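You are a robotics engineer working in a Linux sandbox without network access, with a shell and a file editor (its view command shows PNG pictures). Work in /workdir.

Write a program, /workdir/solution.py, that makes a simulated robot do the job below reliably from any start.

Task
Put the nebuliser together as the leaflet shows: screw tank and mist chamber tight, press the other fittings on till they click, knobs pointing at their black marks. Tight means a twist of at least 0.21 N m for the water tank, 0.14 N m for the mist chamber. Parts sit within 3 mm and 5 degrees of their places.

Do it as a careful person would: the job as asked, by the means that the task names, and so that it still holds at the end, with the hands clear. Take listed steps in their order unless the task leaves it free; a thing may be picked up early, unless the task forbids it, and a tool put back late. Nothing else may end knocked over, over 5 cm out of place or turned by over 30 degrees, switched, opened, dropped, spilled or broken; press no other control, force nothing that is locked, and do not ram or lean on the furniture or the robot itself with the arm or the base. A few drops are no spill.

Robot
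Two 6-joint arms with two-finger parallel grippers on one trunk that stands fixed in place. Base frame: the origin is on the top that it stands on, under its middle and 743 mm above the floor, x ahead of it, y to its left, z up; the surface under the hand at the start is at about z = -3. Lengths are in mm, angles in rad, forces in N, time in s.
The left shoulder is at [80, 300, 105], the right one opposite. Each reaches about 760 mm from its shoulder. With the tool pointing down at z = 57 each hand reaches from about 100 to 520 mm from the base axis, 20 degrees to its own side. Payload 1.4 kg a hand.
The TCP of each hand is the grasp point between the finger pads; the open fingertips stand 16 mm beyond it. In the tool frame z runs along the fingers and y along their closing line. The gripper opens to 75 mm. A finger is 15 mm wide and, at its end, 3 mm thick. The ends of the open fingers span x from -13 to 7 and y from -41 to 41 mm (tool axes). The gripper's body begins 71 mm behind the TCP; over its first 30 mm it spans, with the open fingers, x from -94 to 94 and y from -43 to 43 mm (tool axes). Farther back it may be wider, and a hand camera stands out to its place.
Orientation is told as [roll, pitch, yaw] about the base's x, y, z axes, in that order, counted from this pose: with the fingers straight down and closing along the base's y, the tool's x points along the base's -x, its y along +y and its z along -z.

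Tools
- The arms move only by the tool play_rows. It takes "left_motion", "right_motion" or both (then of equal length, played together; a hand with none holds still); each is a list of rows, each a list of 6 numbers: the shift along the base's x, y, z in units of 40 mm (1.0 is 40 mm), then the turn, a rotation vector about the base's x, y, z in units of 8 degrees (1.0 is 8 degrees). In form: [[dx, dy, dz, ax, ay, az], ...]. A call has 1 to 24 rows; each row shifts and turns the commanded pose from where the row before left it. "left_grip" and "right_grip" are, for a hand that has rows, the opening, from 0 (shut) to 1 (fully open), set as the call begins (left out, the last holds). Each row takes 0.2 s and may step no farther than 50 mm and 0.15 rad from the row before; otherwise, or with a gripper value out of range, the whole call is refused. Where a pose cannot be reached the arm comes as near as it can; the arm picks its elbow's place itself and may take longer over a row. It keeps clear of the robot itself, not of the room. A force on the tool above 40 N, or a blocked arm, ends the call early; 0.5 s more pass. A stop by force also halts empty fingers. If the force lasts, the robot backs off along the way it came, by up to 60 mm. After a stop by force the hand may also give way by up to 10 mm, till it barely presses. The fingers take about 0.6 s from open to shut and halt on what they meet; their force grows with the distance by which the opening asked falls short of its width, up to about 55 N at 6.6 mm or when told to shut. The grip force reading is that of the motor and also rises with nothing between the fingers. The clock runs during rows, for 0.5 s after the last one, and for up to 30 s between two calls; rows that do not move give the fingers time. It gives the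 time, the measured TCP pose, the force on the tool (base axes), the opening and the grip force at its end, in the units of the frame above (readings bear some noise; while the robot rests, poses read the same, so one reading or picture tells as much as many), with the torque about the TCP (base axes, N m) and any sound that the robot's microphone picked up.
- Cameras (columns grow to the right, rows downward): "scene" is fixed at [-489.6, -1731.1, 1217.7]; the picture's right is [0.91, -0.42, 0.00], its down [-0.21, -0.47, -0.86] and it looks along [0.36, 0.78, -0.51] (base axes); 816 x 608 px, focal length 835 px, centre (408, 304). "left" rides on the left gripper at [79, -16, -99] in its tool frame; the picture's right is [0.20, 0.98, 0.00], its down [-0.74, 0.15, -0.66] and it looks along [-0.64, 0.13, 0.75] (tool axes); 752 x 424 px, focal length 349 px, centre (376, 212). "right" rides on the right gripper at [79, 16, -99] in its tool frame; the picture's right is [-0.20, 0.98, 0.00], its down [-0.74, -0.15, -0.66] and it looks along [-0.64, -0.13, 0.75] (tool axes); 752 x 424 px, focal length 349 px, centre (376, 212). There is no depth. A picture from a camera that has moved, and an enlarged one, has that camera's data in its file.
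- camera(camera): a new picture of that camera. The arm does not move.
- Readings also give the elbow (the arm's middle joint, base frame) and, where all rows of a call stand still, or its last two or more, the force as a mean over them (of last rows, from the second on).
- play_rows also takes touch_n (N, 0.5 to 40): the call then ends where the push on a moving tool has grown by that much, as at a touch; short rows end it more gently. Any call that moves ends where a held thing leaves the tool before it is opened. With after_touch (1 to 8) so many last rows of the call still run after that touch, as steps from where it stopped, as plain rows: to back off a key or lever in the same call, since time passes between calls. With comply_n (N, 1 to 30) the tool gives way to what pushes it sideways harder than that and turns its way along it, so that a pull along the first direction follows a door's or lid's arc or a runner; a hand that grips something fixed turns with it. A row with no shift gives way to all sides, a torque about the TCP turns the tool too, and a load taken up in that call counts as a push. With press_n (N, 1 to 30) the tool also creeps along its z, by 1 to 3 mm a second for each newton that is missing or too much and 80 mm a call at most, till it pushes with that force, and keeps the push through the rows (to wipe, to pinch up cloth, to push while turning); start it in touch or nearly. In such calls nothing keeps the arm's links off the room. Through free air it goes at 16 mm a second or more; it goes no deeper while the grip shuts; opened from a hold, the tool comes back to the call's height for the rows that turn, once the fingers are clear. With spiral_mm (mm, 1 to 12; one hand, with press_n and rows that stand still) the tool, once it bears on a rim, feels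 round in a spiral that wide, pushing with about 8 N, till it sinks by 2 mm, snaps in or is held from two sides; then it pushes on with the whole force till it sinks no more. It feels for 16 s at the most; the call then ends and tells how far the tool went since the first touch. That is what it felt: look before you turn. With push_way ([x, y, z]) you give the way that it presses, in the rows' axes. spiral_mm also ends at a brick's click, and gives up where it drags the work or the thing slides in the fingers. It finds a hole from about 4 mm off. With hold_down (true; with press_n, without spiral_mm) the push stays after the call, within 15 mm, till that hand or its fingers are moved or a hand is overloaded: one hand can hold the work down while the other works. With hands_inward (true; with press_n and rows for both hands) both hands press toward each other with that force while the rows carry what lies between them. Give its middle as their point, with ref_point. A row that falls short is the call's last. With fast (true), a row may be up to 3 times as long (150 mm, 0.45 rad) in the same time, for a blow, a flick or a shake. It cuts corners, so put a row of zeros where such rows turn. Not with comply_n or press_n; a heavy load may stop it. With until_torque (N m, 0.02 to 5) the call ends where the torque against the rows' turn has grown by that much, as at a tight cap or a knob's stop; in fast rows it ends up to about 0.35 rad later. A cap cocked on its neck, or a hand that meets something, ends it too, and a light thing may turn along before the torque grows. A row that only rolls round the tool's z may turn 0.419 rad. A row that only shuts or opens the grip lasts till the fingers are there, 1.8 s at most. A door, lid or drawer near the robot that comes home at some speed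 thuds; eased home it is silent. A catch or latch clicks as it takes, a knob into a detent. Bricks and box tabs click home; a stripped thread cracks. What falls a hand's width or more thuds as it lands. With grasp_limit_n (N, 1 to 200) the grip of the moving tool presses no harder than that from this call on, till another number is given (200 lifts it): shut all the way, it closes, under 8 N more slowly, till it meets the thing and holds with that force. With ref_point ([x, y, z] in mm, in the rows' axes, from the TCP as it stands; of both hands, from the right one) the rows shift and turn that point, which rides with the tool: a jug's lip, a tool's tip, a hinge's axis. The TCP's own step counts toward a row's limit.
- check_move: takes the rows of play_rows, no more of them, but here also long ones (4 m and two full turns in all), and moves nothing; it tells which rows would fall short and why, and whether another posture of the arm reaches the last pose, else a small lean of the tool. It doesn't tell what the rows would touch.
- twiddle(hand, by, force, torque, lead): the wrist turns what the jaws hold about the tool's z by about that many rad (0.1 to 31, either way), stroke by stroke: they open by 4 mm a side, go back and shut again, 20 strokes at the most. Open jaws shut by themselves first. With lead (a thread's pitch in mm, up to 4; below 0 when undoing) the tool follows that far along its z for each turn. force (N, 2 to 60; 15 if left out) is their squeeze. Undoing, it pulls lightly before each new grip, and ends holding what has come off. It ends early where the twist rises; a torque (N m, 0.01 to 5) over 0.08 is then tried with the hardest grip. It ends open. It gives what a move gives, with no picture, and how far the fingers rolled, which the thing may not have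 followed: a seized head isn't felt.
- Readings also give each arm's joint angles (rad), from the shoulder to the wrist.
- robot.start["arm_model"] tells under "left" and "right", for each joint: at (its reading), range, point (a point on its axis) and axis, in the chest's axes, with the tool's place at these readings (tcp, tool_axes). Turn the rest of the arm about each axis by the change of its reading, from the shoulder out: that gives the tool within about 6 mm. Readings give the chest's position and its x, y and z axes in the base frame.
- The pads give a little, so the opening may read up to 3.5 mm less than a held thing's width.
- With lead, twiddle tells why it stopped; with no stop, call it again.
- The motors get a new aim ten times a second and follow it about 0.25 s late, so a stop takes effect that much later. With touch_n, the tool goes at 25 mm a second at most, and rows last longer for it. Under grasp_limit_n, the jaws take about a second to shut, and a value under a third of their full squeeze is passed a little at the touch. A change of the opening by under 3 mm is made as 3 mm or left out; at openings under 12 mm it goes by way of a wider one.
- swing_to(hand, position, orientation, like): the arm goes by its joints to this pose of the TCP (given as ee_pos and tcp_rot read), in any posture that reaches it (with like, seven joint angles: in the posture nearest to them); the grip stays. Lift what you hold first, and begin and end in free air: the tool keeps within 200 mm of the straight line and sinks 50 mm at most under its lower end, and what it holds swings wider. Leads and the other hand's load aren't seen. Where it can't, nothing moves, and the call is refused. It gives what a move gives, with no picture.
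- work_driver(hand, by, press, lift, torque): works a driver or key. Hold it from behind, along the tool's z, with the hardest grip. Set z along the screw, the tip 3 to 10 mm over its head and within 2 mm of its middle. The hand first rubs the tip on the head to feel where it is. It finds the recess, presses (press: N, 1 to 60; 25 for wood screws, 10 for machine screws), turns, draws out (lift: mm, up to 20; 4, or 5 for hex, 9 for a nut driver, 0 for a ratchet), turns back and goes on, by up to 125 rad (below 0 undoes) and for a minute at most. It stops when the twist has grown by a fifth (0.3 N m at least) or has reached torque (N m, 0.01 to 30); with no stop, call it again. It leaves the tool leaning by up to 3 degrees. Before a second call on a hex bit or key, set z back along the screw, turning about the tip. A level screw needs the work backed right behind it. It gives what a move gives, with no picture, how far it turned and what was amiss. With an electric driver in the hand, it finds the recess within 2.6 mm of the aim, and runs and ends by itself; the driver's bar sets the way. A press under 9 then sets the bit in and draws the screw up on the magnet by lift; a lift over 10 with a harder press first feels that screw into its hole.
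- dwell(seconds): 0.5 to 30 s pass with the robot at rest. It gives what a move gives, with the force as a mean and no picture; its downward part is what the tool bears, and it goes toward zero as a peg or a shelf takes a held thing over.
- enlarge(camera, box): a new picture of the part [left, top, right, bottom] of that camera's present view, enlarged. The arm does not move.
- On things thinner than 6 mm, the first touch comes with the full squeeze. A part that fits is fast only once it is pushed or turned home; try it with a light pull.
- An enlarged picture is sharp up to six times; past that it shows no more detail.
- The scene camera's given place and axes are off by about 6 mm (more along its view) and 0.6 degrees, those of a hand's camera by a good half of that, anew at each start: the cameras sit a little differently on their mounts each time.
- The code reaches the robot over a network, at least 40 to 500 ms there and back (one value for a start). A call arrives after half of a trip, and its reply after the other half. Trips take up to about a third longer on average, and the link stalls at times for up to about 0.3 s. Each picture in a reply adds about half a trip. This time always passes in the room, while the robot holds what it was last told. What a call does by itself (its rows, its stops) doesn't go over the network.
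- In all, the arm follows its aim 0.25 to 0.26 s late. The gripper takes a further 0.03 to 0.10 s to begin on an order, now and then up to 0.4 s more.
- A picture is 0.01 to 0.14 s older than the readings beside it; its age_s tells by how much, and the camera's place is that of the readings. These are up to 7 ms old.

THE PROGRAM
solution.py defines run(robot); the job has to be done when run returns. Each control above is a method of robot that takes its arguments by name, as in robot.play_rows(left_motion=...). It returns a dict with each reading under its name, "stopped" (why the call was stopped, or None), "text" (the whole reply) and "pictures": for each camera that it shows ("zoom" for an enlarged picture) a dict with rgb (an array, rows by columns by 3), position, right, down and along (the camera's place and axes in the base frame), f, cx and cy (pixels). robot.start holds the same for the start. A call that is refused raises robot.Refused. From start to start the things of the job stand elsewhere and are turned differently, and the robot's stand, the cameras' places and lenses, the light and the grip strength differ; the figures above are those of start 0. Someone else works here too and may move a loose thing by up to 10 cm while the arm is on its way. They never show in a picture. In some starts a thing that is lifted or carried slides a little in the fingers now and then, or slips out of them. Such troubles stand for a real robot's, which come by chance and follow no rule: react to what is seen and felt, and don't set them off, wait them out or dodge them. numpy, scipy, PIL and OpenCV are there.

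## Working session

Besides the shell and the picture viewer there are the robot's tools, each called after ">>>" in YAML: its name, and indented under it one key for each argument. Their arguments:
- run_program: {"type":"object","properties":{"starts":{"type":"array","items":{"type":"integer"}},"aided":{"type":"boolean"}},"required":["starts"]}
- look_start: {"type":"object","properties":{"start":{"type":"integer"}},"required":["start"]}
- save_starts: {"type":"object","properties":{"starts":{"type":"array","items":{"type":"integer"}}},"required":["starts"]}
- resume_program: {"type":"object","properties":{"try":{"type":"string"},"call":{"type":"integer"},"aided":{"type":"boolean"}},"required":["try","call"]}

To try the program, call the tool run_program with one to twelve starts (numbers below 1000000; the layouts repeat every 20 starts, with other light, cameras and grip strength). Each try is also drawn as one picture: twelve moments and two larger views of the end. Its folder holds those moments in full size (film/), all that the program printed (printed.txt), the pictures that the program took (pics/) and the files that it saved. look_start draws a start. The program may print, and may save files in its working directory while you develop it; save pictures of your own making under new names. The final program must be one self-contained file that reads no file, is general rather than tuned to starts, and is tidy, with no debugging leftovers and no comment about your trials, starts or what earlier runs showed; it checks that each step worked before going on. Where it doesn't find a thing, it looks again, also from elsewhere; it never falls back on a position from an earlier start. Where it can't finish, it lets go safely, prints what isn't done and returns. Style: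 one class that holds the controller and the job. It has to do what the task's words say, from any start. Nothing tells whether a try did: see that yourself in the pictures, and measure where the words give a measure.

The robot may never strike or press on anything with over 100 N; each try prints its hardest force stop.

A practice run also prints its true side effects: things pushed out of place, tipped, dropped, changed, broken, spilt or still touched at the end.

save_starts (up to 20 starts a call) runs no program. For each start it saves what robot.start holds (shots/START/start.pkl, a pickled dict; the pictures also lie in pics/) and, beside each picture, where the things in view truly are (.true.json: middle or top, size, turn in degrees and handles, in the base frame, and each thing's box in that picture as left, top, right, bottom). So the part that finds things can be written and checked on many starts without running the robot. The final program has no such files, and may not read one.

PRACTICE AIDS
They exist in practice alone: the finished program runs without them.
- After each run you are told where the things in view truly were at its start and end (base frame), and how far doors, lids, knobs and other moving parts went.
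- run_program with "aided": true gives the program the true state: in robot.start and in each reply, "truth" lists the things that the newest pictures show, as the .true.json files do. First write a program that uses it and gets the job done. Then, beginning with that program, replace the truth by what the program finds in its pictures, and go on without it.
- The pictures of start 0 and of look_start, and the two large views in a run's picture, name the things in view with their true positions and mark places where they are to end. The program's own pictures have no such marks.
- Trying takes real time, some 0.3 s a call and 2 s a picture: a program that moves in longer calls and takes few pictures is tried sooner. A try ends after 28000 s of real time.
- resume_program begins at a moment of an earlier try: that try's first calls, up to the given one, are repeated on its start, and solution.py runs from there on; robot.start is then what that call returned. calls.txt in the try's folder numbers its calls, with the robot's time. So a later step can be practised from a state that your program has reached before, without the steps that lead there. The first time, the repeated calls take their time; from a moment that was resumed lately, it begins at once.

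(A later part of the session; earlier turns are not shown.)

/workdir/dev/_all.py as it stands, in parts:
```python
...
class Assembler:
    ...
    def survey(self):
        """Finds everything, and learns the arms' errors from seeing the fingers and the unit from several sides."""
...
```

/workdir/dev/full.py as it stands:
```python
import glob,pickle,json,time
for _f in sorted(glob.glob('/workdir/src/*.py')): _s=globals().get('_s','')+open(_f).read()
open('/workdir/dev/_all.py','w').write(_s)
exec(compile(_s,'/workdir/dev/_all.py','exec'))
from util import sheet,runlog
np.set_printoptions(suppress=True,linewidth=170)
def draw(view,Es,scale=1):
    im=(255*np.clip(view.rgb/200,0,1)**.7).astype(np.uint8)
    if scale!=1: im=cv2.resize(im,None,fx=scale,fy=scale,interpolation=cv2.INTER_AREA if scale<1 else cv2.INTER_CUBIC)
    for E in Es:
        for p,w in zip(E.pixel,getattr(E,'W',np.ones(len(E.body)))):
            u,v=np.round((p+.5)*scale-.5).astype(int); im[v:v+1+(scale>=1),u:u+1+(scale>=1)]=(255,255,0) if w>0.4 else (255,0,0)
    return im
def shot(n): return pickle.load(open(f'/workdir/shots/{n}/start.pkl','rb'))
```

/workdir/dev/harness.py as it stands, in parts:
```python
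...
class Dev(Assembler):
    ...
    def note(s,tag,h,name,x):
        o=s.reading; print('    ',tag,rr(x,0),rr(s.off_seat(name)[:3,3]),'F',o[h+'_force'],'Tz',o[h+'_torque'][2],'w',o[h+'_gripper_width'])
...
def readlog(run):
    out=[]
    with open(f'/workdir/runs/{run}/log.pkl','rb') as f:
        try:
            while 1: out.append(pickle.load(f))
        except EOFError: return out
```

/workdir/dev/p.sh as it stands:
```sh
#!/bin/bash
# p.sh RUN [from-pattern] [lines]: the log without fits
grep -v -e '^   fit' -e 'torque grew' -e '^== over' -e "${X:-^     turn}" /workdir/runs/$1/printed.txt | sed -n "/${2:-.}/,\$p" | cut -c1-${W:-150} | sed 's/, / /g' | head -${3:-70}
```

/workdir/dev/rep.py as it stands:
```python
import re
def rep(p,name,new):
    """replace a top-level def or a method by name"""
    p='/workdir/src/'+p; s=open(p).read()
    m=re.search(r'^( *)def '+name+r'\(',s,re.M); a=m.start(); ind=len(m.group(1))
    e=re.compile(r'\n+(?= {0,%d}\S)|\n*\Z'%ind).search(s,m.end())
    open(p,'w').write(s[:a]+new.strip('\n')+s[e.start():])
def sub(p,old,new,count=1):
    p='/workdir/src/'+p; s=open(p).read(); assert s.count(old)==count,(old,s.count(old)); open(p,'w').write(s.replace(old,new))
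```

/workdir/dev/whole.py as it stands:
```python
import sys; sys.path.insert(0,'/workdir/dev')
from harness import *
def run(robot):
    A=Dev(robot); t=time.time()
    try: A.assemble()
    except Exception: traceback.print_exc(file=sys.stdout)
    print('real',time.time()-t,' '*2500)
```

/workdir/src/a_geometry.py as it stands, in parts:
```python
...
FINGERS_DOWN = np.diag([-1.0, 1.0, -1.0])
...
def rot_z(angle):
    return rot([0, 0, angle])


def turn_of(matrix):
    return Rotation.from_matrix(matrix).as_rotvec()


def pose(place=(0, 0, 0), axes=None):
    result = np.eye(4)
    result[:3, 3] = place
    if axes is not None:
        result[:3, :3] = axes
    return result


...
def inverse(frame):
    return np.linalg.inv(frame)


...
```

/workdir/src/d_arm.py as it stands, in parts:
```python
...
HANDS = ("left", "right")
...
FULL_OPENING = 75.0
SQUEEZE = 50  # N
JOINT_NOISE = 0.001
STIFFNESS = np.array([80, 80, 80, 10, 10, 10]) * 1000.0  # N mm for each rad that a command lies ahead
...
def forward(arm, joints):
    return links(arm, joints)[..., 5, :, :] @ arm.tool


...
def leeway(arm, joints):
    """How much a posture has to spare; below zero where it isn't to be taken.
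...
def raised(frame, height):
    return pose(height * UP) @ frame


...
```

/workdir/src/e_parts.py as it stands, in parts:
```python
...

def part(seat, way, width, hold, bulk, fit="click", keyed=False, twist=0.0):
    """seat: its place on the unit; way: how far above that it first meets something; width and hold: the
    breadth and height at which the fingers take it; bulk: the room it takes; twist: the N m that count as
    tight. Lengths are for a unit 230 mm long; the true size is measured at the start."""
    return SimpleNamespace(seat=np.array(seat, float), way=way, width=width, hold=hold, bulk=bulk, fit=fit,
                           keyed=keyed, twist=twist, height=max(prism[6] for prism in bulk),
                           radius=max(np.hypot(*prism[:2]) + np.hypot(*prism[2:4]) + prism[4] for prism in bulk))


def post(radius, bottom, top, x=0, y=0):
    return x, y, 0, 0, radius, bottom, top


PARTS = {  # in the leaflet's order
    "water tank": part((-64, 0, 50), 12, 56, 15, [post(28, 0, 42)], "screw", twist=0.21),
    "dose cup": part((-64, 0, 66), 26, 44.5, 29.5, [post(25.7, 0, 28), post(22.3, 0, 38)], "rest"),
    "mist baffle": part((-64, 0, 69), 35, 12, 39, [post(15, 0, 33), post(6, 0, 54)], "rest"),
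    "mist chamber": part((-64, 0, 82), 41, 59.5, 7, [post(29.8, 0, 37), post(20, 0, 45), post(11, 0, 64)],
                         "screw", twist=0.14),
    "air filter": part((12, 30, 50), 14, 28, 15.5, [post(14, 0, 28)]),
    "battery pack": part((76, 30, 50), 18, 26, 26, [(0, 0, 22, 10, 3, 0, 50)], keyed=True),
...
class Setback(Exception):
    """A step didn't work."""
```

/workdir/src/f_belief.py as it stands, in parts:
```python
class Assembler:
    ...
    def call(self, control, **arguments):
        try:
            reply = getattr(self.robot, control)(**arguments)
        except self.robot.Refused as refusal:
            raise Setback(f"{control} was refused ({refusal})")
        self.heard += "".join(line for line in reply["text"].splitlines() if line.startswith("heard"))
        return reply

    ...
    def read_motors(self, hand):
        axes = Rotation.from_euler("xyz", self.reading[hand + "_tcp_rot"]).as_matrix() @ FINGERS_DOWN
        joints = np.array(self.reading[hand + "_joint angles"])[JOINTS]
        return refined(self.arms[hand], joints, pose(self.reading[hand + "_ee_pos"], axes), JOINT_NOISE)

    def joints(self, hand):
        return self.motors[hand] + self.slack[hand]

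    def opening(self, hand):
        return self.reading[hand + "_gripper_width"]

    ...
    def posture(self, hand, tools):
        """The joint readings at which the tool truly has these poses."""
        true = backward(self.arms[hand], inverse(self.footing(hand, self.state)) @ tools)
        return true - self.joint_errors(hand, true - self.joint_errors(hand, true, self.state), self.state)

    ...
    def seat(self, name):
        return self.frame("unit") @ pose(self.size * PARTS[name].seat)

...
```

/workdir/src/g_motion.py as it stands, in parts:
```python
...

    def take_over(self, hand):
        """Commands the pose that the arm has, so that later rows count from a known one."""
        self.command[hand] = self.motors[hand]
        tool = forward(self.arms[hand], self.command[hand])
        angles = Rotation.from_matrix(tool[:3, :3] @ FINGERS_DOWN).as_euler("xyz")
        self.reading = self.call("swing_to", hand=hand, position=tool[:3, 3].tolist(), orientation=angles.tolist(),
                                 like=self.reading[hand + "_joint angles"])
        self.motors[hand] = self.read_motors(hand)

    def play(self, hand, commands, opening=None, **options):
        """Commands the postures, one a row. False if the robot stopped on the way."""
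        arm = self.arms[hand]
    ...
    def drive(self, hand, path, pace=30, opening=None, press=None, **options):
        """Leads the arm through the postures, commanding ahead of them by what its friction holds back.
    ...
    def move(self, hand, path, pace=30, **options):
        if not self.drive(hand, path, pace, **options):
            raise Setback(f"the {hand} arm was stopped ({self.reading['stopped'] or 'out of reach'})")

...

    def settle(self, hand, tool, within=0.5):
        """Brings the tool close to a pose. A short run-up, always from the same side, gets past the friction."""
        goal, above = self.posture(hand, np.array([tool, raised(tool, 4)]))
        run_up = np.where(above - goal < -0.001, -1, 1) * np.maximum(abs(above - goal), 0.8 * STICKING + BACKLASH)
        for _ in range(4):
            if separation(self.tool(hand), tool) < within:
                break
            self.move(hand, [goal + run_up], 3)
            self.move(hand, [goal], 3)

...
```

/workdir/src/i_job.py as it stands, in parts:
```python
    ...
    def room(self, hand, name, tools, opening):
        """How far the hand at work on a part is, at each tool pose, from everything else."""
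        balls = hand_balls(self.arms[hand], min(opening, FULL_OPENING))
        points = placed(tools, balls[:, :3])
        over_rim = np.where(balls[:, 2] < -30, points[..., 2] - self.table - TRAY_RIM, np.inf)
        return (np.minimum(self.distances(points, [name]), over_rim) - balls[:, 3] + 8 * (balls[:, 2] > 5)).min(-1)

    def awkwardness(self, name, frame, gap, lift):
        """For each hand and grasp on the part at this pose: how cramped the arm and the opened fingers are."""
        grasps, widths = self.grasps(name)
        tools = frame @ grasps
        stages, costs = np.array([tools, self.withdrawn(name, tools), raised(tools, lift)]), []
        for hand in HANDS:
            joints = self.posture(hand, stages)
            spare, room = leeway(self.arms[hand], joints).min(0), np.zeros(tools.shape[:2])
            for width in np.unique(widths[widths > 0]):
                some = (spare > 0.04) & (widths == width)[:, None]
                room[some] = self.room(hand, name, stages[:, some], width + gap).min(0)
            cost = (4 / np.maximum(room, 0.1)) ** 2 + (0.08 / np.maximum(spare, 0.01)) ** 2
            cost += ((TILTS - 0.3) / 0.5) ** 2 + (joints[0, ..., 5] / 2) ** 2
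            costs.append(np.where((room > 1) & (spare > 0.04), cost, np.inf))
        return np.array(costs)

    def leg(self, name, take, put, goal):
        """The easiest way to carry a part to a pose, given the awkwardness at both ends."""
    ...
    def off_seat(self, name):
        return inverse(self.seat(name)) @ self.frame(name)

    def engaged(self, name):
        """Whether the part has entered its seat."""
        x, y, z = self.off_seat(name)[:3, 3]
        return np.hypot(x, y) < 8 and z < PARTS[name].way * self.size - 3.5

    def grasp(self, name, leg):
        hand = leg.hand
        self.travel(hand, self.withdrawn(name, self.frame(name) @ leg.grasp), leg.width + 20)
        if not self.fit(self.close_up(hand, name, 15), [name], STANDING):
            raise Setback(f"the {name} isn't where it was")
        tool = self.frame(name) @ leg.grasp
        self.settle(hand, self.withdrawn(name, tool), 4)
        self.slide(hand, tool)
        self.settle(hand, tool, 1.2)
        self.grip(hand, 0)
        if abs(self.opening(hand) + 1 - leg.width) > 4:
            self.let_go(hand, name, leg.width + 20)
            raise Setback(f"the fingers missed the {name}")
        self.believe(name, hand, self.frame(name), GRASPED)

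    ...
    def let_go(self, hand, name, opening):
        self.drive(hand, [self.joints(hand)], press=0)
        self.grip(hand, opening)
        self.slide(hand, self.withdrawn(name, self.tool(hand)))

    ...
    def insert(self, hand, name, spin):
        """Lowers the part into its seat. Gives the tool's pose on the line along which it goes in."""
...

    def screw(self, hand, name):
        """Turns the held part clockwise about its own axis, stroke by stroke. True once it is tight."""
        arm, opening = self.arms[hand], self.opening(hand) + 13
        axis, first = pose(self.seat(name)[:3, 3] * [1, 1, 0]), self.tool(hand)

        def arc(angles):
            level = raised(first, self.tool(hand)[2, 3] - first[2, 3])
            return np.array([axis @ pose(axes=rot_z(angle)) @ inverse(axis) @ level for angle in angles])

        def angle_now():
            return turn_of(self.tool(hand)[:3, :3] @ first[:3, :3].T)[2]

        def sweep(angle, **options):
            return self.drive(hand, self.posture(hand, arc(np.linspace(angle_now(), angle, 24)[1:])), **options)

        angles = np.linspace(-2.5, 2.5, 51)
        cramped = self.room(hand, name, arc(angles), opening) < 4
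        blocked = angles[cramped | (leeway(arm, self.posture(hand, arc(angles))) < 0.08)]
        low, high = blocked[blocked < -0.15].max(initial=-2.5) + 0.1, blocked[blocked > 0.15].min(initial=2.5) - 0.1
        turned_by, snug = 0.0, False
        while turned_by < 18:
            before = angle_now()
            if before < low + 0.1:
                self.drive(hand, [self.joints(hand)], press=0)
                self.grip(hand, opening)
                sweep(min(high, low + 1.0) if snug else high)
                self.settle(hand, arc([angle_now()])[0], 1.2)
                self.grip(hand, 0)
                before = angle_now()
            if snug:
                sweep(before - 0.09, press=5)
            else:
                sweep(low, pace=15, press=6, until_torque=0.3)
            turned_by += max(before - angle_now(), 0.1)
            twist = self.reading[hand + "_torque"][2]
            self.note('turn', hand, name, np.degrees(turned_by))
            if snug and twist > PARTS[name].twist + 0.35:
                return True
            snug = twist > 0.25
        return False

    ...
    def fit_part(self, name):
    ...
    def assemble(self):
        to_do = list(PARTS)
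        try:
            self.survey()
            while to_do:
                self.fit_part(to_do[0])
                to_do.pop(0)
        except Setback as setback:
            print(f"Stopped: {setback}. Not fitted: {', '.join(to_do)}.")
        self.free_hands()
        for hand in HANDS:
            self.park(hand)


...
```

```bash
cd /workdir && grep -n -m6 'torque grew' runs/024_start5/printed.txt | cut -c1-330; cat src/a_geometry.py | sed -n 1,60p; cat src/c_vision.py
```

```text
52:   #88 stopped in row 19 (left hand): the torque grew by the amount asked; the commanded pose is now the measured one ['stopped in row 19 (left hand): the torque grew by the amount asked; the commanded pose is now the measured one']
54:   #89 stopped in row 5 (left hand): the torque grew by the amount asked; the commanded pose is now the measured one ['stopped in row 5 (left hand): the torque grew by the amount asked; the commanded pose is now the measured one']
57:   #99 stopped in row 15 (left hand): the torque grew by the amount asked; the commanded pose is now the measured one ['stopped in row 15 (left hand): the torque grew by the amount asked; the commanded pose is now the measured one']
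59:   #100 stopped in row 4 (left hand): the torque grew by the amount asked; the commanded pose is now the measured one ['stopped in row 4 (left hand): the torque grew by the amount asked; the commanded pose is now the measured one']
61:   #101 stopped in row 4 (left hand): the torque grew by the amount asked; the commanded pose is now the measured one ['stopped in row 4 (left hand): the torque grew by the amount asked; the commanded pose is now the measured one']
63:   #102 stopped in row 4 (left hand): the torque grew by the amount asked; the commanded pose is now the measured one ['stopped in row 4 (left hand): the torque grew by the amount asked; the commanded pose is now the measured one']
"""Assembles the nebuliser with two arms, guided by fitting its parts' shapes to the pictures.

Lengths are in mm and angles in rad. A pose is a 4x4 matrix.
"""
from itertools import product
from types import SimpleNamespace

import cv2
import numpy as np
from scipy.spatial import cKDTree
from scipy.spatial.transform import Rotation

# ---------------------------------------------------------------- geometry

UP = np.array([0.0, 0.0, 1.0])
FINGERS_DOWN = np.diag([-1.0, 1.0, -1.0])
norm = np.linalg.norm


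def rot(vector):
    return cv2.Rodrigues(np.array(vector, float))[0]


def rot_z(angle):
    return rot([0, 0, angle])


def turn_of(matrix):
    return Rotation.from_matrix(matrix).as_rotvec()


def pose(place=(0, 0, 0), axes=None):
    result = np.eye(4)
    result[:3, 3] = place
    if axes is not None:
        result[:3, :3] = axes
    return result


def nudge(six):
    """The pose given by a shift and a rotation vector."""
    return pose(six[:3], rot(six[3:]))


def inverse(frame):
    return np.linalg.inv(frame)


def apply(frame, points):
    return np.asarray(points, float) @ frame[:3, :3].T + frame[:3, 3]


def wrap(angle):
    return (angle + np.pi) % (2 * np.pi) - np.pi


def unit_length(vectors):
    return vectors / np.maximum(norm(vectors, axis=-1, keepdims=True), 1e-9)


# ---------------------------------------------------------------- pictures

EDGE_NOISE = 2.0  # pixels; more than an edge point's scatter, since neighbours err together
GOOD_FIT = 0.36


def looks(rgb):
    """Log brightness and two hue values, the latter the same in light and shade."""
    rgb = np.asarray(rgb, np.float32)
    red, green, blue = rgb[..., 0], rgb[..., 1], rgb[..., 2]
    level = (red + green + blue) / 3 + 8
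    return np.stack([np.log(level), (red - green) / level, ((red + green) / 2 - blue) / level], -1)


LOOKS = looks(list(PAINTS.values()))
HUE_SLACK = np.float32([{"ground": 0.2, "clear": 0.2, "navy": 0.16, "black": 0.15}.get(name, 0.1) for name in PAINTS])


def develop(picture):
    """A camera's reply as a view with even brightness and no colour cast."""
    rgb = cv2.GaussianBlur(np.asarray(picture["rgb"], np.float32), (0, 0), 0.6)
    pixels = rgb[::6, ::6].reshape(-1, 3)
    level = pixels.mean(1)
    light = pixels[level >= np.percentile(level, 60)]
    cast = np.median(light / (light.mean(1, keepdims=True) + 1e-3), axis=0)
    rgb *= (135 / (np.percentile(level, 92) + 1) / np.maximum(cast, 0.2)).astype(np.float32)
    axes = Rotation.from_matrix(np.array([picture["right"], picture["down"], picture["along"]]).T).as_matrix()
    return SimpleNamespace(rgb=rgb, f=float(picture["f"]), centre=np.array([picture["cx"], picture["cy"]]) - 0.5,
                           told=pose(picture["position"], axes))


def shrunk(view, factor):
    if factor <= 1:
        return view
    rows, columns = (size // factor for size in view.rgb.shape[:2])
    rgb = cv2.resize(view.rgb[:rows * factor, :columns * factor], (columns, rows), interpolation=cv2.INTER_AREA)
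    return SimpleNamespace(rgb=rgb, f=view.f / factor, centre=(view.centre + 0.5) / factor - 0.5)


def project(view, points):
    return view.centre + view.f * points[..., :2] / np.maximum(points[..., 2:], 1)


def inside(view, pixels, margin=0):
    return ((pixels >= margin) & (pixels <= np.array(view.rgb.shape[1::-1]) - 1 - margin)).all(-1)


def sample(image, pixels):
    """The image's values at a table of pixels."""
    return cv2.remap(image, pixels.astype(np.float32), None, cv2.INTER_LINEAR, borderMode=cv2.BORDER_REPLICATE)


def stage(view, meshes, frames):
    """The faces that look toward the camera, of meshes posed in the camera's frame."""
    corners, planes, paints, owners, bodies = [], [], [], [], []
    for index, (mesh, frame) in enumerate(zip(meshes, frames)):
        points, normals = apply(frame, mesh.points), mesh.normals @ frame[:3, :3].T
        offset = (normals * points[mesh.faces[:, 0]]).sum(1)
        front = offset < -1e-6
        shown = front & (points[mesh.faces, 2].min(1) > 8)
        corners.append(project(view, points)[mesh.faces[shown]])
        planes.append(normals[shown] / offset[shown, None])
        paints.append(mesh.paint[shown])
        owners.append(np.full(shown.sum(), index))
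        bodies.append((points, front))
    return SimpleNamespace(corners=np.concatenate(corners), planes=np.concatenate(planes), bodies=bodies,
                           paint=np.concatenate(paints + [[0]]), owner=np.concatenate(owners + [[-1]]))


def first_hit(view, scene, pixels):
    """The nearest face (-1 for none) and its depth at each pixel."""
    low, high = scene.corners.min(1), scene.corners.max(1)
    order = np.argsort(pixels[:, 0])
    columns, rows = pixels[order].T
    begin = np.searchsorted(columns, low[:, 0])
    face, rank = spread(np.searchsorted(columns, high[:, 0]) - begin)
    ray = begin[face] + rank
    near = (rows[ray] >= low[face, 1]) & (rows[ray] <= high[face, 1])
    face, ray = face[near], order[ray[near]]
    arms = scene.corners[face] - pixels[ray, None]
    ahead = np.roll(arms, -1, axis=1)
    within = (arms[..., 0] * ahead[..., 1] - arms[..., 1] * ahead[..., 0] <= 1e-6).all(1)
    face, ray = face[within], ray[within]
    plane = scene.planes[face]
    depth = 1 / np.maximum((plane[:, :2] * (pixels[ray] - view.centre)).sum(1) / view.f + plane[:, 2], 1e-6)
    back_to_front = np.argsort(-depth)
    nearest, distance = np.full(len(pixels), -1), np.full(len(pixels), np.inf)
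    nearest[ray[back_to_front]], distance[ray[back_to_front]] = face[back_to_front], depth[back_to_front]
    return nearest, distance


def visible_edges(view, meshes, frames, wanted, gap):
    """Points every `gap` pixels on the edges that the wanted meshes show, with the paint on both sides."""
    scene = stage(view, meshes, frames)
    found = []
    for index in wanted:
        mesh, (points, front) = meshes[index], scene.bodies[index]
        one, other = front[mesh.edges[:, 2]], front[mesh.edges[:, 3]]
        drawn = ((one != other) | (mesh.sharp & one)) & (points[mesh.edges[:, :2], 2].min(1) > 15)
        edges = mesh.edges[drawn]
        run = project(view, points[edges[:, 1]]) - project(view, points[edges[:, 0]])
        length = norm(run, axis=1)
        ends = np.cumsum(length)
        marks = np.arange(gap / 2, length.sum() - 1e-6, gap)
        edge = np.searchsorted(ends, marks)
        share = ((ends[edge] - marks) / length[edge])[:, None]
        local = share * mesh.points[edges[edge, 0]] + (1 - share) * mesh.points[edges[edge, 1]]
        found.append((np.full(len(edge), index), local, apply(frames[index], local),
                      unit_length(run[edge, ::-1] * [1, -1]), (one != other)[drawn][edge],
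                      (edges[edge, 2] == edges[edge, 3]) | (mesh.paint[edges[edge, 2]] != mesh.paint[edges[edge, 3]]), edges[edge, :2], share))
    body, local, point, normal, outline, painted, ends, share = (np.concatenate(column) for column in zip(*found))
    pixel = project(view, point)
    keep = np.flatnonzero(inside(view, pixel, 3))
    probes = pixel[keep] + np.array([0, -1.5, 1.5])[:, None, None] * normal[keep]
    face, depth = (value.reshape(3, -1) for value in first_hit(view, scene, probes.reshape(-1, 2)))
    seen = depth[0] > point[keep, 2] - 0.6
    keep, paint = keep[seen], scene.paint[face[1:, seen]]
    bold = (paint[0] != paint[1]) & (outline[keep] | painted[keep])
    if bold.any():
        clear = bold | (cKDTree(pixel[keep[bold]]).query(pixel[keep])[0] > 4.5)
        keep, paint = keep[clear], paint[:, clear]
    return SimpleNamespace(body=body[keep], local=local[keep], point=point[keep], pixel=pixel[keep],
                           normal=normal[keep], outline=outline[keep], paint=paint,
                           ends=ends[keep], share=share[keep])


def hue_match(seen, paint):
    """How well (0 to 1) a hue suits a paint, which may look paler or deeper than it is."""
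    red, yellow = LOOKS[paint, 1], LOOKS[paint, 2]
    depth = np.clip((seen[..., 1] * red + seen[..., 2] * yellow) / (red ** 2 + yellow ** 2 + 1e-6), 0.45, 1.4)
    miss = (seen[..., 1] - depth * red) ** 2 + (seen[..., 2] - depth * yellow) ** 2
    slack = HUE_SLACK[paint] + 0.22 * depth * np.hypot(red, yellow)
    return 1 / (1 + (miss / (2 * slack ** 2)) ** 2)


def edge_match(before, after, paint):
    """How well (0 to 1) the looks on the two sides of edges suit their paints."""
    first, second = paint[0][:, None], paint[1][:, None]
    step, wanted = after - before, LOOKS[second] - LOOKS[first]
    hue = np.hypot(wanted[..., 1], wanted[..., 2])
    by_hue, by_light = hue > 0.3, abs(wanted[..., 0]) > 0.75
    hue_step = (step[..., 1] * wanted[..., 1] + step[..., 2] * wanted[..., 2]) * (by_hue / (hue ** 2 + 1e-6))
    light_step = step[..., 0] * (by_light / (wanted[..., 0] + 1e-6))
    right_way = np.where(by_hue | by_light, np.clip(3 * np.maximum(hue_step, light_step), 0.04, 1), 0.6)
    return right_way * (0.1 + 0.9 * hue_match(before, first)) * (0.1 + 0.9 * hue_match(after, second))


def edge_scores(image, pixels, normals, paint):
    """How much the image of looks has the expected edge at each of a table of pixels."""
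    before, after = sample(image, pixels - 1.2 * normals), sample(image, pixels + 1.2 * normals)
    step = after - before
    contrast = step[..., 0] ** 2 + step[..., 1] ** 2 + step[..., 2] ** 2
    return edge_match(before, after, paint) * contrast / (contrast + 0.01)


def find_edges(view, edges, reach):
    """The likeliest places of each edge point along its normal: offsets and their weights."""
    offsets = np.arange(-reach - 3, reach + 4)
    line = edges.pixel[:, None] + offsets[:, None] * edges.normal[:, None]
    tangent = edges.normal[:, None, ::-1] * [1, -1]
    profile = sum(sample(view.rgb, line + side * tangent) for side in (-1.3, 0, 1.3)) / 3
    slope = norm(profile[:, 2:] - profile[:, :-2], axis=2)
    left, middle, right = slope[:, 1:-3], slope[:, 2:-2], slope[:, 3:-1]
    peak = (middle >= left) & (middle > right)
    place = offsets[3:-3] + np.clip((right - left) / (2 * (2 * middle - left - right) + 1e-6), -0.5, 0.5)
    seen = looks(profile)
    weight = peak * edge_match(seen[:, 1:-5], seen[:, 5:-1], edges.paint) * middle ** 2 / (middle ** 2 + 100)
    best = np.argsort(-weight, axis=1)[:, :4]
    return np.take_along_axis(place, best, 1), np.take_along_axis(weight, best, 1)


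def edge_slopes(view, edges, slopes, directions):
    """Pixels that each edge point goes along its direction for a unit change of each unknown."""
    x, y, z = edges.point.T
    pull = np.c_[directions, -(directions[:, 0] * x + directions[:, 1] * y) / z] * (view.f / z)[:, None]
    lever = (pull[:, :, None] * np.c_[edges.local, np.ones(len(z))][:, None]).reshape(-1, 12)
    result = np.zeros((len(z), slopes.shape[0]))
    for body in np.unique(edges.body):
        own = edges.body == body
        result[own] = lever[own] @ slopes[:, body, :3].reshape(-1, 12).T
    return result


def search_edges(view, edges, slopes):
    """The likeliest unknowns, by trying all shifts of the edges and their two largest changes of shape."""
    count = len(edges.body)
    flow = np.stack([edge_slopes(view, edges, slopes, np.tile(way, (count, 1))) for way in np.eye(2)], 1)
    drift = flow.mean(0)
    steer = drift.T @ np.linalg.inv(drift @ drift.T + 0.01 * np.eye(2))
    across = np.einsum("nk,nku->nu", edges.normal, flow) @ (np.eye(len(steer)) - steer @ drift)
    _, sizes, modes = np.linalg.svd(across / np.sqrt(count), full_matrices=False)
    grids = [np.linspace(-2.4, 2.4, 2 * min(int(size * 1.3 + 0.3), 4) + 1) if size > 0.55 else [0] for size in sizes[:2]]
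    reach = np.minimum(3.5 * norm(drift, axis=1) + 2, 24).astype(int)
    shifts = np.stack(np.meshgrid(*(np.arange(-r, r + 1) for r in reach)), -1).astype(np.float32)
    some = np.linspace(0, count - 1, min(count, 170)).astype(int)
    image, normals = looks(view.rgb), edges.normal[some, None].astype(np.float32)
    best = (-np.inf, None)
    for amounts in product(*grids):
        shape = np.array(amounts) @ modes[:len(amounts)]
        pixels = (edges.pixel + flow @ shape)[some, None].astype(np.float32) + shifts.reshape(-1, 2)
        score = edge_scores(image, pixels, normals, edges.paint[:, some]).mean(0).reshape(shifts.shape[:2])
        guesses = shape + shifts.reshape(-1, 2) @ steer.T
        score = cv2.GaussianBlur(score, (0, 0), 0.6).ravel() - 0.002 * (guesses ** 2).sum(1)
        if score.max() > best[0]:
            best = (score.max(), guesses[score.argmax()])
    return best[1]


def fit_edges(view, edges_at, slopes):
    """Fits unknowns of unit variance, from coarse to fine. Gives the quality, the unknowns and their information."""
    guess, prior = np.zeros(len(slopes)), np.eye(len(slopes))
    edges = edges_at(guess, view, 5)
    if len(edges.body) < 8:
        return 0.0, guess, prior, edges
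    doubt = np.sqrt((edge_slopes(view, edges, slopes, edges.normal) ** 2).sum(1).mean())
    factor = int(np.clip(min(max(doubt / 3, 2), np.ptp(edges.pixel, axis=0).mean() / 45), 1, 6))
    level = shrunk(view, factor)
    edges = edges_at(guess, level, 1.5)
    if len(edges.body) >= 8:
        guess = search_edges(level, edges, slopes)
    for factor in [factor] + [2] * (factor > 2) + [1, 1]:
        level = shrunk(view, factor)
        edges = edges_at(guess, level, 3 if factor == 1 else 2)
        if len(edges.body) < 8:
            return 0.0, guess, prior, edges
        places, weights = find_edges(level, edges, 5)
        slope, step = edge_slopes(level, edges, slopes, edges.normal), np.zeros(len(guess))
        for blur in (2.0, 1.5, 1.2, 1.0, 0.8, 0.7, 0.7):
            near = weights * np.exp(-0.5 * ((places - (slope @ step)[:, None]) / blur) ** 2)
            total = near.sum(1)
            aim, trust = (near * places).sum(1) / (total + 1e-9), total / (total + 0.12)
            weighted = slope.T * trust * (factor / EDGE_NOISE) ** 2
            certainty = prior + weighted @ slope
            step = np.linalg.solve(certainty, weighted @ aim - guess)
        guess = guess + step
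    edges.W = trust
    telling = np.where(edges.paint[0] != edges.paint[1], 1.0, 0.3)
    return np.average(trust, weights=telling), guess, certainty, edges
```

```bash
cd /workdir && cp -r src old/src_ctx4 && cat > /tmp/e.py <<'EOF'
import sys; sys.path.insert(0,'/workdir/dev')
from rep import *
sub('e_parts.py','fit="click", keyed=False, twist=0.0):','fit="click", keyed=False, twist=0.0, squeeze=50):')
sub('e_parts.py','keyed=keyed, twist=twist, height','keyed=keyed, twist=twist, squeeze=squeeze, height')
sub('e_parts.py','''    tight. Lengths are for a unit 230 mm long; the true size is measured at the start."""''','''    tight; squeeze: the N of grip that it bears. Lengths are for a unit 230 mm long; the true size is measured."""''')
sub('e_parts.py','12, 56, 15,','12, 56, 17,')
sub('e_parts.py','post(22.3, 0, 38)], "rest")','post(22.3, 0, 38)], "rest", squeeze=20)')
sub('e_parts.py','[post(14, 0, 28)])','[post(14, 0, 28)], squeeze=12)')
sub('d_arm.py','SQUEEZE = 50  # N\n','')
rep('g_motion.py','take_over','''
    def take_over(self, hand):
        """Commands the pose that the arm has, so that later rows count from a known one."""
        self.command[hand] = self.motors[hand]
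        tool = forward(self.arms[hand], self.command[hand])
        angles = Rotation.from_matrix(tool[:3, :3] @ FINGERS_DOWN).as_euler("xyz")
        with suppress(Setback):
            self.reading = self.call("swing_to", hand=hand, position=tool[:3, 3].tolist(), orientation=angles.tolist(),
                                     like=self.reading[hand + "_joint angles"])
        self.motors[hand] = self.read_motors(hand)
''')
sub('a_geometry.py','from itertools import product','from contextlib import suppress\nfrom itertools import product')
sub('g_motion.py','''                self.command[hand] = self.motors[hand]
                return False''','''                self.take_over(hand)
                return False''')
sub('g_motion.py','within=0.5','within=0.7')
sub('g_motion.py','self.move(hand, [goal], 3)','self.move(hand, [goal], 1.2)')
rep('g_motion.py','grip','''
    def grip(self, hand, opening, squeeze=200):
        self.play(hand, np.tile(self.command[hand], (4 if opening else 8, 1)), opening, grasp_limit_n=squeeze)
''')
rep('i_job.py','engaged','''
    def engaged(self, name):
        """Whether the part has entered its seat."""
        x, y, z = self.off_seat(name)[:3, 3]
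        return np.hypot(x, y) < 8 and z < min(PARTS[name].way * self.size - 3.5, 12)

    def close_on(self, hand, name, width):
        self.grip(hand, 0, PARTS[name].squeeze)
        if not width - 7 < self.opening(hand) < width + 3:
            self.let_go(hand, name, width + 20)
            raise Setback(f"the fingers missed the {name}")
''')
sub('i_job.py','''        self.grip(hand, 0)
        if abs(self.opening(hand) + 1 - leg.width) > 4:
            self.let_go(hand, name, leg.width + 20)
            raise Setback(f"the fingers missed the {name}")
''','''        self.close_on(hand, name, leg.width)
''')
sub('i_job.py','''        self.command[hand] = self.motors[hand]
        self.note('spiral\'''','''        self.take_over(hand)
        self.note('spiral\'''')
rep('i_job.py','screw','''
    def screw(self, hand, name):
        """Turns the held part clockwise about its own axis, stroke by stroke. True once it is tight."""
        arm, width = self.arms[hand], PARTS[name].width * self.size
        axis, first, thread = pose(self.seat(name)[:3, 3] * [1, 1, 0]), self.tool(hand), self.off_seat(name)[2, 3]
        turned_by, easy = 0.0, False

        def arc(angles):
            level = raised(first, -min(0.55 * turned_by, thread))
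            return np.array([axis @ pose(axes=rot_z(angle)) @ inverse(axis) @ level for angle in angles])

        def angle_now():
            return turn_of(self.tool(hand)[:3, :3] @ first[:3, :3].T)[2]

        def sweep(angle, pace, **options):
            return self.drive(hand, self.posture(hand, arc(np.linspace(angle_now(), angle, 24)[1:])), pace, **options)

        angles = np.linspace(-2.5, 2.5, 51)
        cramped = self.room(hand, name, arc(angles), width + 12) < 4
        blocked = angles[cramped | (leeway(arm, self.posture(hand, arc(angles))) < 0.08)]
        low, high = blocked[blocked < -0.15].max(initial=-2.5) + 0.1, blocked[blocked > 0.15].min(initial=2.5) - 0.1
        while turned_by < 18:
            if angle_now() < low + 0.1:
                self.drive(hand, [self.joints(hand)], press=0)
                self.grip(hand, width + 12)
                sweep(high if easy else min(high, low + 1.0), 30)
                self.settle(hand, arc([angle_now()])[0], 1.2)
                self.close_on(hand, name, width)
                easy = False
            before = angle_now()
            if easy:
                done = sweep(max(low, before - 0.62), 9, press=5, until_torque=0.15)
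            else:
                done = sweep(before - 0.08, 9, press=5)  # the soft wrist gives 0.8 N m at most for so short a turn
            gained, twist = before - angle_now(), self.reading[hand + "_torque"][2]
            turned_by += max(gained, 0.02)
            self.note('turn %.3f %s' % (gained, easy), hand, name, np.degrees(turned_by))
            if done and gained < 0.025 and twist > PARTS[name].twist + 0.25:
                return True
            easy = done and twist < 0.22
        return False
''')
sub('i_job.py','''        try:
            self.survey()''','''        try:
            for hand in HANDS:
                self.take_over(hand)
            self.survey()''')
EOF
python /tmp/e.py && cp dev/whole.py solution.py
```

```text
(no output)
```

>>> run_program:
  starts: [5]
  aided: true

```text
start 5: the program ran to its end; ended at 1022 s after 428 calls; force stops 0; side effects: none; picture: runs/027_start5/film.png
truly, at the start (base frame, mm): nebuliser unit middle [287.0, 173.0, 27.0], turned 101.0 degrees; dose cup middle [174.0, 358.0, 15.0], turned -76.0 degrees; mist baffle middle [220.0, 436.0, 24.0], turned -76.0 degrees; air filter middle [296.0, -118.0, 9.0], turned -76.0 degrees; water tank middle [267.0, 508.0, 17.0], turned -76.0 degrees; mist chamber middle [143.0, 481.0, 29.0], turned -76.0 degrees; pleated tube middle [297.0, 390.0, 19.0], turned -76.0 degrees; mouthpiece middle [402.0, -19.0, 12.0], turned -76.0 degrees; filter cover middle [288.0, -43.0, 12.0], turned -76.0 degrees; battery pack middle [443.0, -141.0, 21.0], turned -56.0 degrees; timer knob middle [303.0, -194.0, 4.0], turned -51.0 degrees; mist knob middle [374.0, -173.0, 4.0], turned -111.0 degrees; nebuliser leaflet middle [522.0, 224.0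, 123.0], turned -76.0 degrees; controls tray middle [358.0, -102.0, -3.0], turned -76.0 degrees; chamber tray middle [221.0, 431.0, -1.0], turned -76.0 degrees
truly, at the end (base frame, mm): nebuliser unit middle [287.0, 173.0, 27.0], turned 101.0 degrees; dose cup middle [300.0, 106.0, 81.0], turned -175.0 degrees; mist baffle middle [301.0, 106.0, 93.0], turned 169.0 degrees; air filter middle [298.0, -119.0, 9.0], turned -73.0 degrees; water tank middle [300.0, 106.0, 66.0], turned 148.0 degrees; mist chamber middle [300.0, 106.0, 112.0], turned -149.0 degrees; pleated tube middle [297.0, 390.0, 19.0], turned -76.0 degrees; mouthpiece middle [402.0, -19.0, 12.0], turned -76.0 degrees; filter cover middle [288.0, -43.0, 12.0], turned -76.0 degrees; battery pack middle [443.0, -141.0, 21.0], turned -56.0 degrees; timer knob middle [303.0, -194.0, 4.0], turned -51.0 degrees; mist knob middle [374.0, -173.0, 4.0], turned -111.0 degrees; chamber tray middle [221.0, 431.0, -1.0], turned -76.0 degrees; nebuliser leaflet middle [522.0, 224.0, 123.0], turned -76.0 degrees
```

```bash
cd /workdir; X=zzz dev/p.sh 027_start5 'attempt water' 150
```

```text
== attempt water tank @48 t=114.2
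  plan water tank left cost 0.18 tilt 15.0 w 59.4  0.2 s
  ALIGN water tank err [-0.9 0.1 1.0 0.0 1] off seat [-0.8 -0.9 15.3] yaw 95.0 tilt 1
     in 6.0 [0.9 0.3 6.1] F [2.0 -2.1 7.6] Tz 0.04 w 57.3
     turn 0.079 False 5.0 [0.9 0.3 6.1] F [-2.3 -0.2 2.2] Tz 0.09 w 57.3
     turn 0.111 True 11.0 [1.1 -0.3 6.3] F [-0.6 0.8 -0.2] Tz -0.01 w 57.3
     turn 0.071 False 15.0 [1.0 0.6 5.7] F [-4.2 4.1 2.6] Tz 0.1 w 57.3
     turn 0.610 True 50.0 [1.1 -0.4 5.4] F [-3.1 1.7 1.9] Tz 0.13 w 57.3
     turn 0.223 True 63.0 [0.7 -0.4 5.2] F [-5.3 2.1 1.8] Tz 0.09 w 57.3
     turn 0.062 False 66.0 [-0.9 0.3 5.6] F [0.6 -1.9 5.0] Tz 0.15 w 57.6
     turn 0.607 True 101.0 [-0.3 1.0 5.3] F [0.7 -1.6 3.9] Tz 0.13 w 57.6
     turn 0.217 True 113.0 [-0.4 0.9 5.5] F [0.4 -1.6 0.8] Tz 0.02 w 57.6
     turn 0.070 False 117.0 [0.0 1.0 5.2] F [2.6 -2.5 6.5] Tz 0.12 w 57.6
     turn 0.608 True 152.0 [0.9 1.2 4.9] F [2.2 -0.5 2.6] Tz 0.07 w 57.6
     turn 0.610 True 187.0 [1.5 1.0 4.2] F [-2.5 2.6 2.5] Tz 0.13 w 57.6
     turn 0.196 True 198.0 [1.1 0.4 4.4] F [-0.4 1.0 0.6] Tz 0.01 w 57.6
     turn 0.068 False 202.0 [1.0 0.7 3.9] F [-2.1 2.4 3.9] Tz 0.07 w 57.6
     turn 0.604 True 237.0 [1.2 -0.3 3.4] F [-2.6 2.7 2.3] Tz 0.1 w 57.6
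     turn 0.072 False 241.0 [-0.8 0.4 3.5] F [4.6 -2.4 6.8] Tz 0.13 w 57.9
     turn 0.605 True 276.0 [0.1 0.1 3.2] F [5.1 -4.4 5.9] Tz 0.1 w 57.9
     turn 0.605 True 310.0 [0.1 0.2 2.8] F [3.1 -3.0 2.9] Tz 0.14 w 57.9
     turn 0.607 True 345.0 [0.1 0.1 2.3] F [0.4 -2.2 2.4] Tz 0.09 w 57.9
     turn 0.365 True 366.0 [0.2 -0.4 2.2] F [-1.9 1.3 -0.4] Tz 0.01 w 57.9
     turn 0.069 False 370.0 [0.1 0.1 2.1] F [2.5 -1.6 4.2] Tz 0.1 w 57.9
     turn 0.455 True 396.0 [0.2 -0.4 1.8] F [-2.0 -0.5 -0.6] Tz 0.03 w 57.9
     turn 0.043 False 399.0 [0.1 0.3 1.3] F [-4.7 2.2 0.1] Tz 0.42 w 57.9
     turn 0.038 False 401.0 [0.1 0.5 1.4] F [-4.9 2.0 1.0] Tz 0.45 w 57.9
     turn 0.039 False 403.0 [0.1 0.2 1.4] F [-1.9 -0.7 2.1] Tz 0.46 w 57.9
     turn 0.033 False 405.0 [0.4 0.0 1.3] F [-4.7 1.3 0.9] Tz 0.42 w 57.9
     turn 0.022 False 406.0 [0.2 0.1 1.4] F [-3.2 0.9 0.0] Tz 0.66 w 57.9
  END water tank True off seat [0.3 -0.2 0.2] yaw 47.0 tilt 0 unit [287.0 173.0] 101.0 | seen [-0.2 -0.0 0.5] [0.1 0.8 -0.0]
== attempt dose cup @119 t=294.7
  plan dose cup left cost 1.99 tilt 5.0 w 47.2  0.1 s
  ALIGN dose cup err [0.9 -0.2 -0.2 0.1 0] off seat [-0.4 1.0 30.5] yaw 82.0 tilt 0
     in 6.0 [-1.1 0.3 -0.7] F [0.4 0.1 2.3] Tz -0.02 w 44.2
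     press 14.0 [-1.2 0.8 -1.6] F [2.9 -1.7 13.8] Tz -0.05 w 44.2
     press 20.0 [-1.1 0.6 -2.6] F [-0.4 -0.1 17.5] Tz -0.01 w 44.2
  END dose cup True off seat [-0.6 0.0 0.3] yaw 82.0 tilt 0 unit [287.0 173.0] 101.0 | seen [-0.1 0.2 0.3] [0.2 0.1 -0.0]
== attempt mist baffle @146 t=347.0
  plan mist baffle left cost 0.37 tilt 20.0 w 12.7  0.1 s
  ALIGN mist baffle err [0.0 0.1 0.0 0.5 1] off seat [-0.6 0.0 39.4] yaw 69.0 tilt 1
     in 6.0 [0.6 -1.3 -0.5] F [1.6 -3.2 3.8] Tz 0.01 w 11.5
     press 14.0 [0.8 -0.5 -1.6] F [1.1 0.2 12.1] Tz -0.05 w 11.5
     press 20.0 [2.0 -0.1 -2.0] F [0.8 -0.3 19.3] Tz -0.01 w 11.5
  END mist baffle True off seat [-0.0 -2.0 0.6] yaw 69.0 tilt 0 unit [287.0 173.0] 101.0 | seen [0.1 -0.8 0.5] [0.2 0.2 0.0]
== attempt mist chamber @172 t=398.1
  plan mist chamber left cost 0.42 tilt 15.0 w 63.1  0.1 s
  ALIGN mist chamber err [0.2 -0.3 -0.0 0.1 0] off seat [0.3 -0.2 45.8] yaw 50.0 tilt 0
     in 6.0 [0.4 -0.1 5.1] F [-0.2 0.1 3.9] Tz 0.0 w 60.8
     turn 0.078 False 4.0 [0.5 -0.2 5.2] F [-3.4 1.5 1.5] Tz 0.08 w 60.8
     turn 0.615 True 40.0 [0.1 0.4 4.8] F [-6.2 3.0 0.3] Tz 0.07 w 60.8
     turn 0.413 True 63.0 [-0.3 1.0 4.6] F [-4.0 0.1 3.1] Tz 0.12 w 60.8
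     turn 0.078 False 68.0 [0.6 1.0 3.6] F [1.1 -2.5 6.3] Tz 0.15 w 61.1
     turn 0.621 True 103.0 [0.6 0.4 3.4] F [2.5 -3.9 6.6] Tz 0.13 w 61.1
     turn 0.615 True 139.0 [0.5 0.2 3.1] F [1.9 -2.5 5.4] Tz 0.14 w 61.1
     turn 0.616 True 174.0 [0.1 0.5 3.0] F [1.9 -1.9 5.1] Tz 0.12 w 61.1
     turn 0.044 True 176.0 [0.1 0.2 3.3] F [-1.8 0.8 -0.2] Tz 0.01 w 61.1
     turn 0.081 False 181.0 [0.3 0.4 2.8] F [0.9 -2.5 5.2] Tz 0.1 w 61.1
     turn 0.613 True 216.0 [-0.2 0.7 2.1] F [-3.4 -0.2 4.3] Tz 0.14 w 61.1
     turn 0.430 True 241.0 [-0.4 0.9 2.0] F [-6.4 2.2 1.5] Tz 0.16 w 61.1
     turn 0.069 False 245.0 [-0.5 1.1 2.0] F [-0.2 -1.0 5.5] Tz 0.08 w 61.4
     turn 0.046 True 247.0 [0.0 1.3 2.5] F [0.4 0.2 0.3] Tz -0.02 w 61.4
     turn 0.075 False 252.0 [-0.2 1.4 2.1] F [3.4 -4.6 6.0] Tz 0.1 w 61.1
     turn 0.617 True 287.0 [0.3 1.6 1.6] F [4.2 -4.2 7.3] Tz 0.05 w 61.1
     turn 0.612 True 322.0 [0.8 1.8 1.4] F [1.2 -2.2 2.7] Tz 0.09 w 61.4
     turn 0.616 True 357.0 [1.0 1.5 0.9] F [1.2 -1.2 4.1] Tz 0.13 w 61.4
     turn 0.022 True 359.0 [0.8 1.4 1.0] F [0.6 -0.1 1.1] Tz -0.02 w 61.4
     turn 0.074 False 363.0 [0.9 1.3 0.9] F [-0.2 -1.0 3.6] Tz 0.1 w 61.4
     turn 0.058 True 366.0 [0.8 1.2 1.2] F [-0.7 -0.3 0.8] Tz -0.01 w 61.4
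     turn 0.078 False 371.0 [1.0 1.2 0.7] F [-2.3 0.5 2.7] Tz 0.1 w 61.1
     turn 0.029 True 372.0 [1.1 0.9 1.2] F [-1.3 0.0 -0.2] Tz 0.0 w 61.1
     turn 0.077 False 377.0 [1.1 1.2 0.8] F [-1.5 0.0 1.6] Tz 0.09 w 61.1
     turn 0.297 True 394.0 [0.9 0.6 1.0] F [-1.6 -0.8 -0.1] Tz 0.03 w 61.1
     turn 0.075 False 398.0 [0.9 0.7 0.5] F [-4.4 2.3 2.2] Tz 0.11 w 61.1
     turn 0.349 True 418.0 [0.9 0.0 0.4] F [-4.5 1.2 2.6] Tz 0.12 w 61.1
     turn 0.075 False 422.0 [-0.2 1.3 1.8] F [2.2 -2.9 6.3] Tz 0.09 w 61.4
     turn 0.323 True 441.0 [0.1 1.2 1.9] F [-0.1 -0.3 0.8] Tz -0.01 w 61.4
     turn 0.076 False 445.0 [0.5 0.9 1.6] F [1.0 -2.0 5.3] Tz 0.14 w 61.4
     turn 0.616 True 480.0 [0.6 0.9 1.3] F [1.7 -4.0 7.7] Tz 0.11 w 61.4
     turn 0.614 True 516.0 [0.5 1.1 0.8] F [1.4 -1.9 3.8] Tz 0.13 w 61.4
     turn 0.427 True 540.0 [0.3 1.1 0.9] F [0.0 0.4 0.8] Tz -0.01 w 61.4
     turn 0.076 False 544.0 [0.8 0.7 0.4] F [-0.2 -1.9 7.0] Tz 0.09 w 61.4
     turn 0.605 True 579.0 [0.5 0.6 0.0] F [-2.2 0.8 4.6] Tz 0.12 w 61.4
     turn 0.270 True 595.0 [0.4 0.6 -0.1] F [-3.4 1.7 2.8] Tz 0.13 w 61.4
     turn 0.074 False 599.0 [-0.2 1.2 0.0] F [3.0 -2.0 6.2] Tz 0.11 w 61.4
     turn 0.201 True 610.0 [0.3 0.9 0.2] F [0.3 0.2 0.6] Tz 0.01 w 61.4
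     turn 0.066 False 614.0 [0.1 1.1 -0.1] F [2.2 -1.8 5.3] Tz 0.12 w 61.4
     turn 0.592 True 648.0 [0.5 0.9 -0.4] F [1.2 -2.2 4.1] Tz 0.32 w 61.4
     turn 0.052 False 651.0 [0.5 1.0 -0.5] F [3.2 -3.1 4.8] Tz 0.29 w 61.4
     turn 0.053 False 654.0 [0.6 0.9 -0.6] F [0.6 -3.3 3.4] Tz 0.33 w 61.4
     turn 0.048 False 657.0 [0.6 0.9 -0.6] F [2.0 -2.6 3.5] Tz 0.32 w 61.4
     turn 0.029 False 658.0 [0.6 0.9 -0.6] F [0.9 -2.0 4.7] Tz 0.5 w 61.4
     turn 0.003 False 660.0 [0.5 1.1 -0.6] F [0.7 -4.6 4.4] Tz 0.82 w 61.4
  END mist chamber True off seat [-0.6 0.0 0.3] yaw 110.0 tilt 0 unit [287.0 173.0] 101.0 | seen [0.1 -0.5 0.4] [-0.1 0.1 -0.0]
== attempt air filter @291 t=703.0
  plan air filter left cost 0.36 tilt 20.0 w 29.7  0.2 s
air filter: the fingers missed the air filter; trying again
== attempt air filter @315 t=759.8
  plan air filter left cost 0.36 tilt 20.0 w 29.7  0.2 s
air filter: the fingers missed the air filter; trying again
== attempt air filter @337 t=811.2
  plan air filter left cost 0.36 tilt 20.0 w 29.7  0.2 s
air filter: the fingers missed the air filter; trying again
== attempt air filter @353 t=848.3
  plan air filter left cost 0.36 tilt 20.0 w 29.7  0.2 s
air filter: the fingers missed the air filter; trying again
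== attempt air filter @369 t=884.7
  plan air filter left cost 0.36 tilt 20.0 w 29.7  0.2 s
air filter: the fingers missed the air filter; trying again
== attempt air filter @383 t=917.8
  plan air filter left cost 0.36 tilt 20.0 w 29.7  0.2 s
air filter: the fingers missed the air filter; trying again
== attempt air filter @405 t=969.1
  plan air filter left cost 0.36 tilt 20.0 w 29.7  0.2 s
air filter: the fingers missed the air filter; trying again
Stopped: the air filter can't be fitted. Not fitted: air filter battery pack filter cover timer knob mist knob pleated tube mouthpiece.
real 1059.7471106052399                                                                                                                               
```

```bash
cd /workdir && ls -la --time-style=full-iso runs/024_start5/mark_* runs/024_start6/mark_* | awk '{print $7,$9}' | sort | sed -n '1~4p'; cd dev; python - <<'EOF'
from harness import *
L=readlog('027_start5')
for e in L:
    if e['kind']=='play' and 296<e['n']<312:
        r=e['reading']; h=e['hand']; print(e['n'],h,len(e['commands']),r['time_s'],r[h+'_gripper_width'],r[h+'_grasp_force'])
EOF
sed -n 300,310p ../runs/027_start5/calls.txt | cut -c1-150
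```

```text
04:01:55.198418695 runs/024_start6/mark_27.pkl
04:05:26.874410499 runs/024_start5/mark_111.pkl
04:07:41.871189232 runs/024_start5/mark_169.pkl
04:09:23.542902992 runs/024_start6/mark_243.pkl
04:12:04.477313190 runs/024_start6/mark_320.pkl
04:16:19.289802912 runs/024_start6/mark_399.pkl
04:17:17.897172478 runs/024_start6/mark_444.pkl
04:18:08.905889028 runs/024_start5/mark_362.pkl
04:19:24.088070547 runs/024_start5/mark_414.pkl
297 left 31 726.0 49.6 0.0
299 left 5 728.0 49.6 0.1
300 left 5 729.7 49.6 0.0
301 left 11 732.6 49.6 0.1
302 left 5 734.3 49.6 0.2
303 left 6 736.2 49.6 0.0
304 left 4 737.6 49.6 0.1
305 left 8 739.9 49.6 0.1
306 left 6 741.8 49.6 0.0
307 left 9 744.3 49.6 0.0
308 left 8 748.0 21.8 9.4
309 left 2 749.1 21.8 10.1
310 left 4 750.9 49.6 0.1
311 left 5 752.6 49.6 0.0
300 729.7 s play_rows
301 732.6 s play_rows
302 734.3 s play_rows
303 736.2 s play_rows
304 737.6 s play_rows
305 739.9 s play_rows
306 741.8 s play_rows
307 744.3 s play_rows
308 748.0 s play_rows
309 749.1 s play_rows
310 750.9 s play_rows
```

```bash
cd /workdir && cat > dev/resume.sh <<'EOF'
#!/bin/bash
# resume.sh RUN CALL firstpart [lastpart]: writes a solution.py that goes on from a mark
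cat > /workdir/solution.py <<PY
import sys; sys.path.insert(0,'/workdir/dev')
from harness import *
def run(robot):
    A=Dev(robot,'/workdir/runs/$1/mark_$2.pkl'); t=time.time(); names=list(PARTS)
    a=[i for i,n in enumerate(names) if '$3' in n][0]; b=[i for i,n in enumerate(names) if '${4:-mouth}' in n][0]
    try:
        for n in names[a:b+1]: A.fit_part(n)
    except Exception: traceback.print_exc(file=sys.stdout)
    print('real',time.time()-t,'cpu',time.process_time(),' '*2500)
PY
EOF
chmod +x dev/resume.sh; sed -i "s/print('real',time.time()-t,/print('real',time.time()-t,'cpu',time.process_time(),/" dev/whole.py
cat > /tmp/e.py <<'EOF'
import sys; sys.path.insert(0,'/workdir/dev')
from rep import *
sub('e_parts.py','squeeze=12','squeeze=6')
sub('i_job.py','width - 7 <','width - 9 <')
EOF
python /tmp/e.py; dev/resume.sh 027_start5 291 filter
```

```text
(no output)
```

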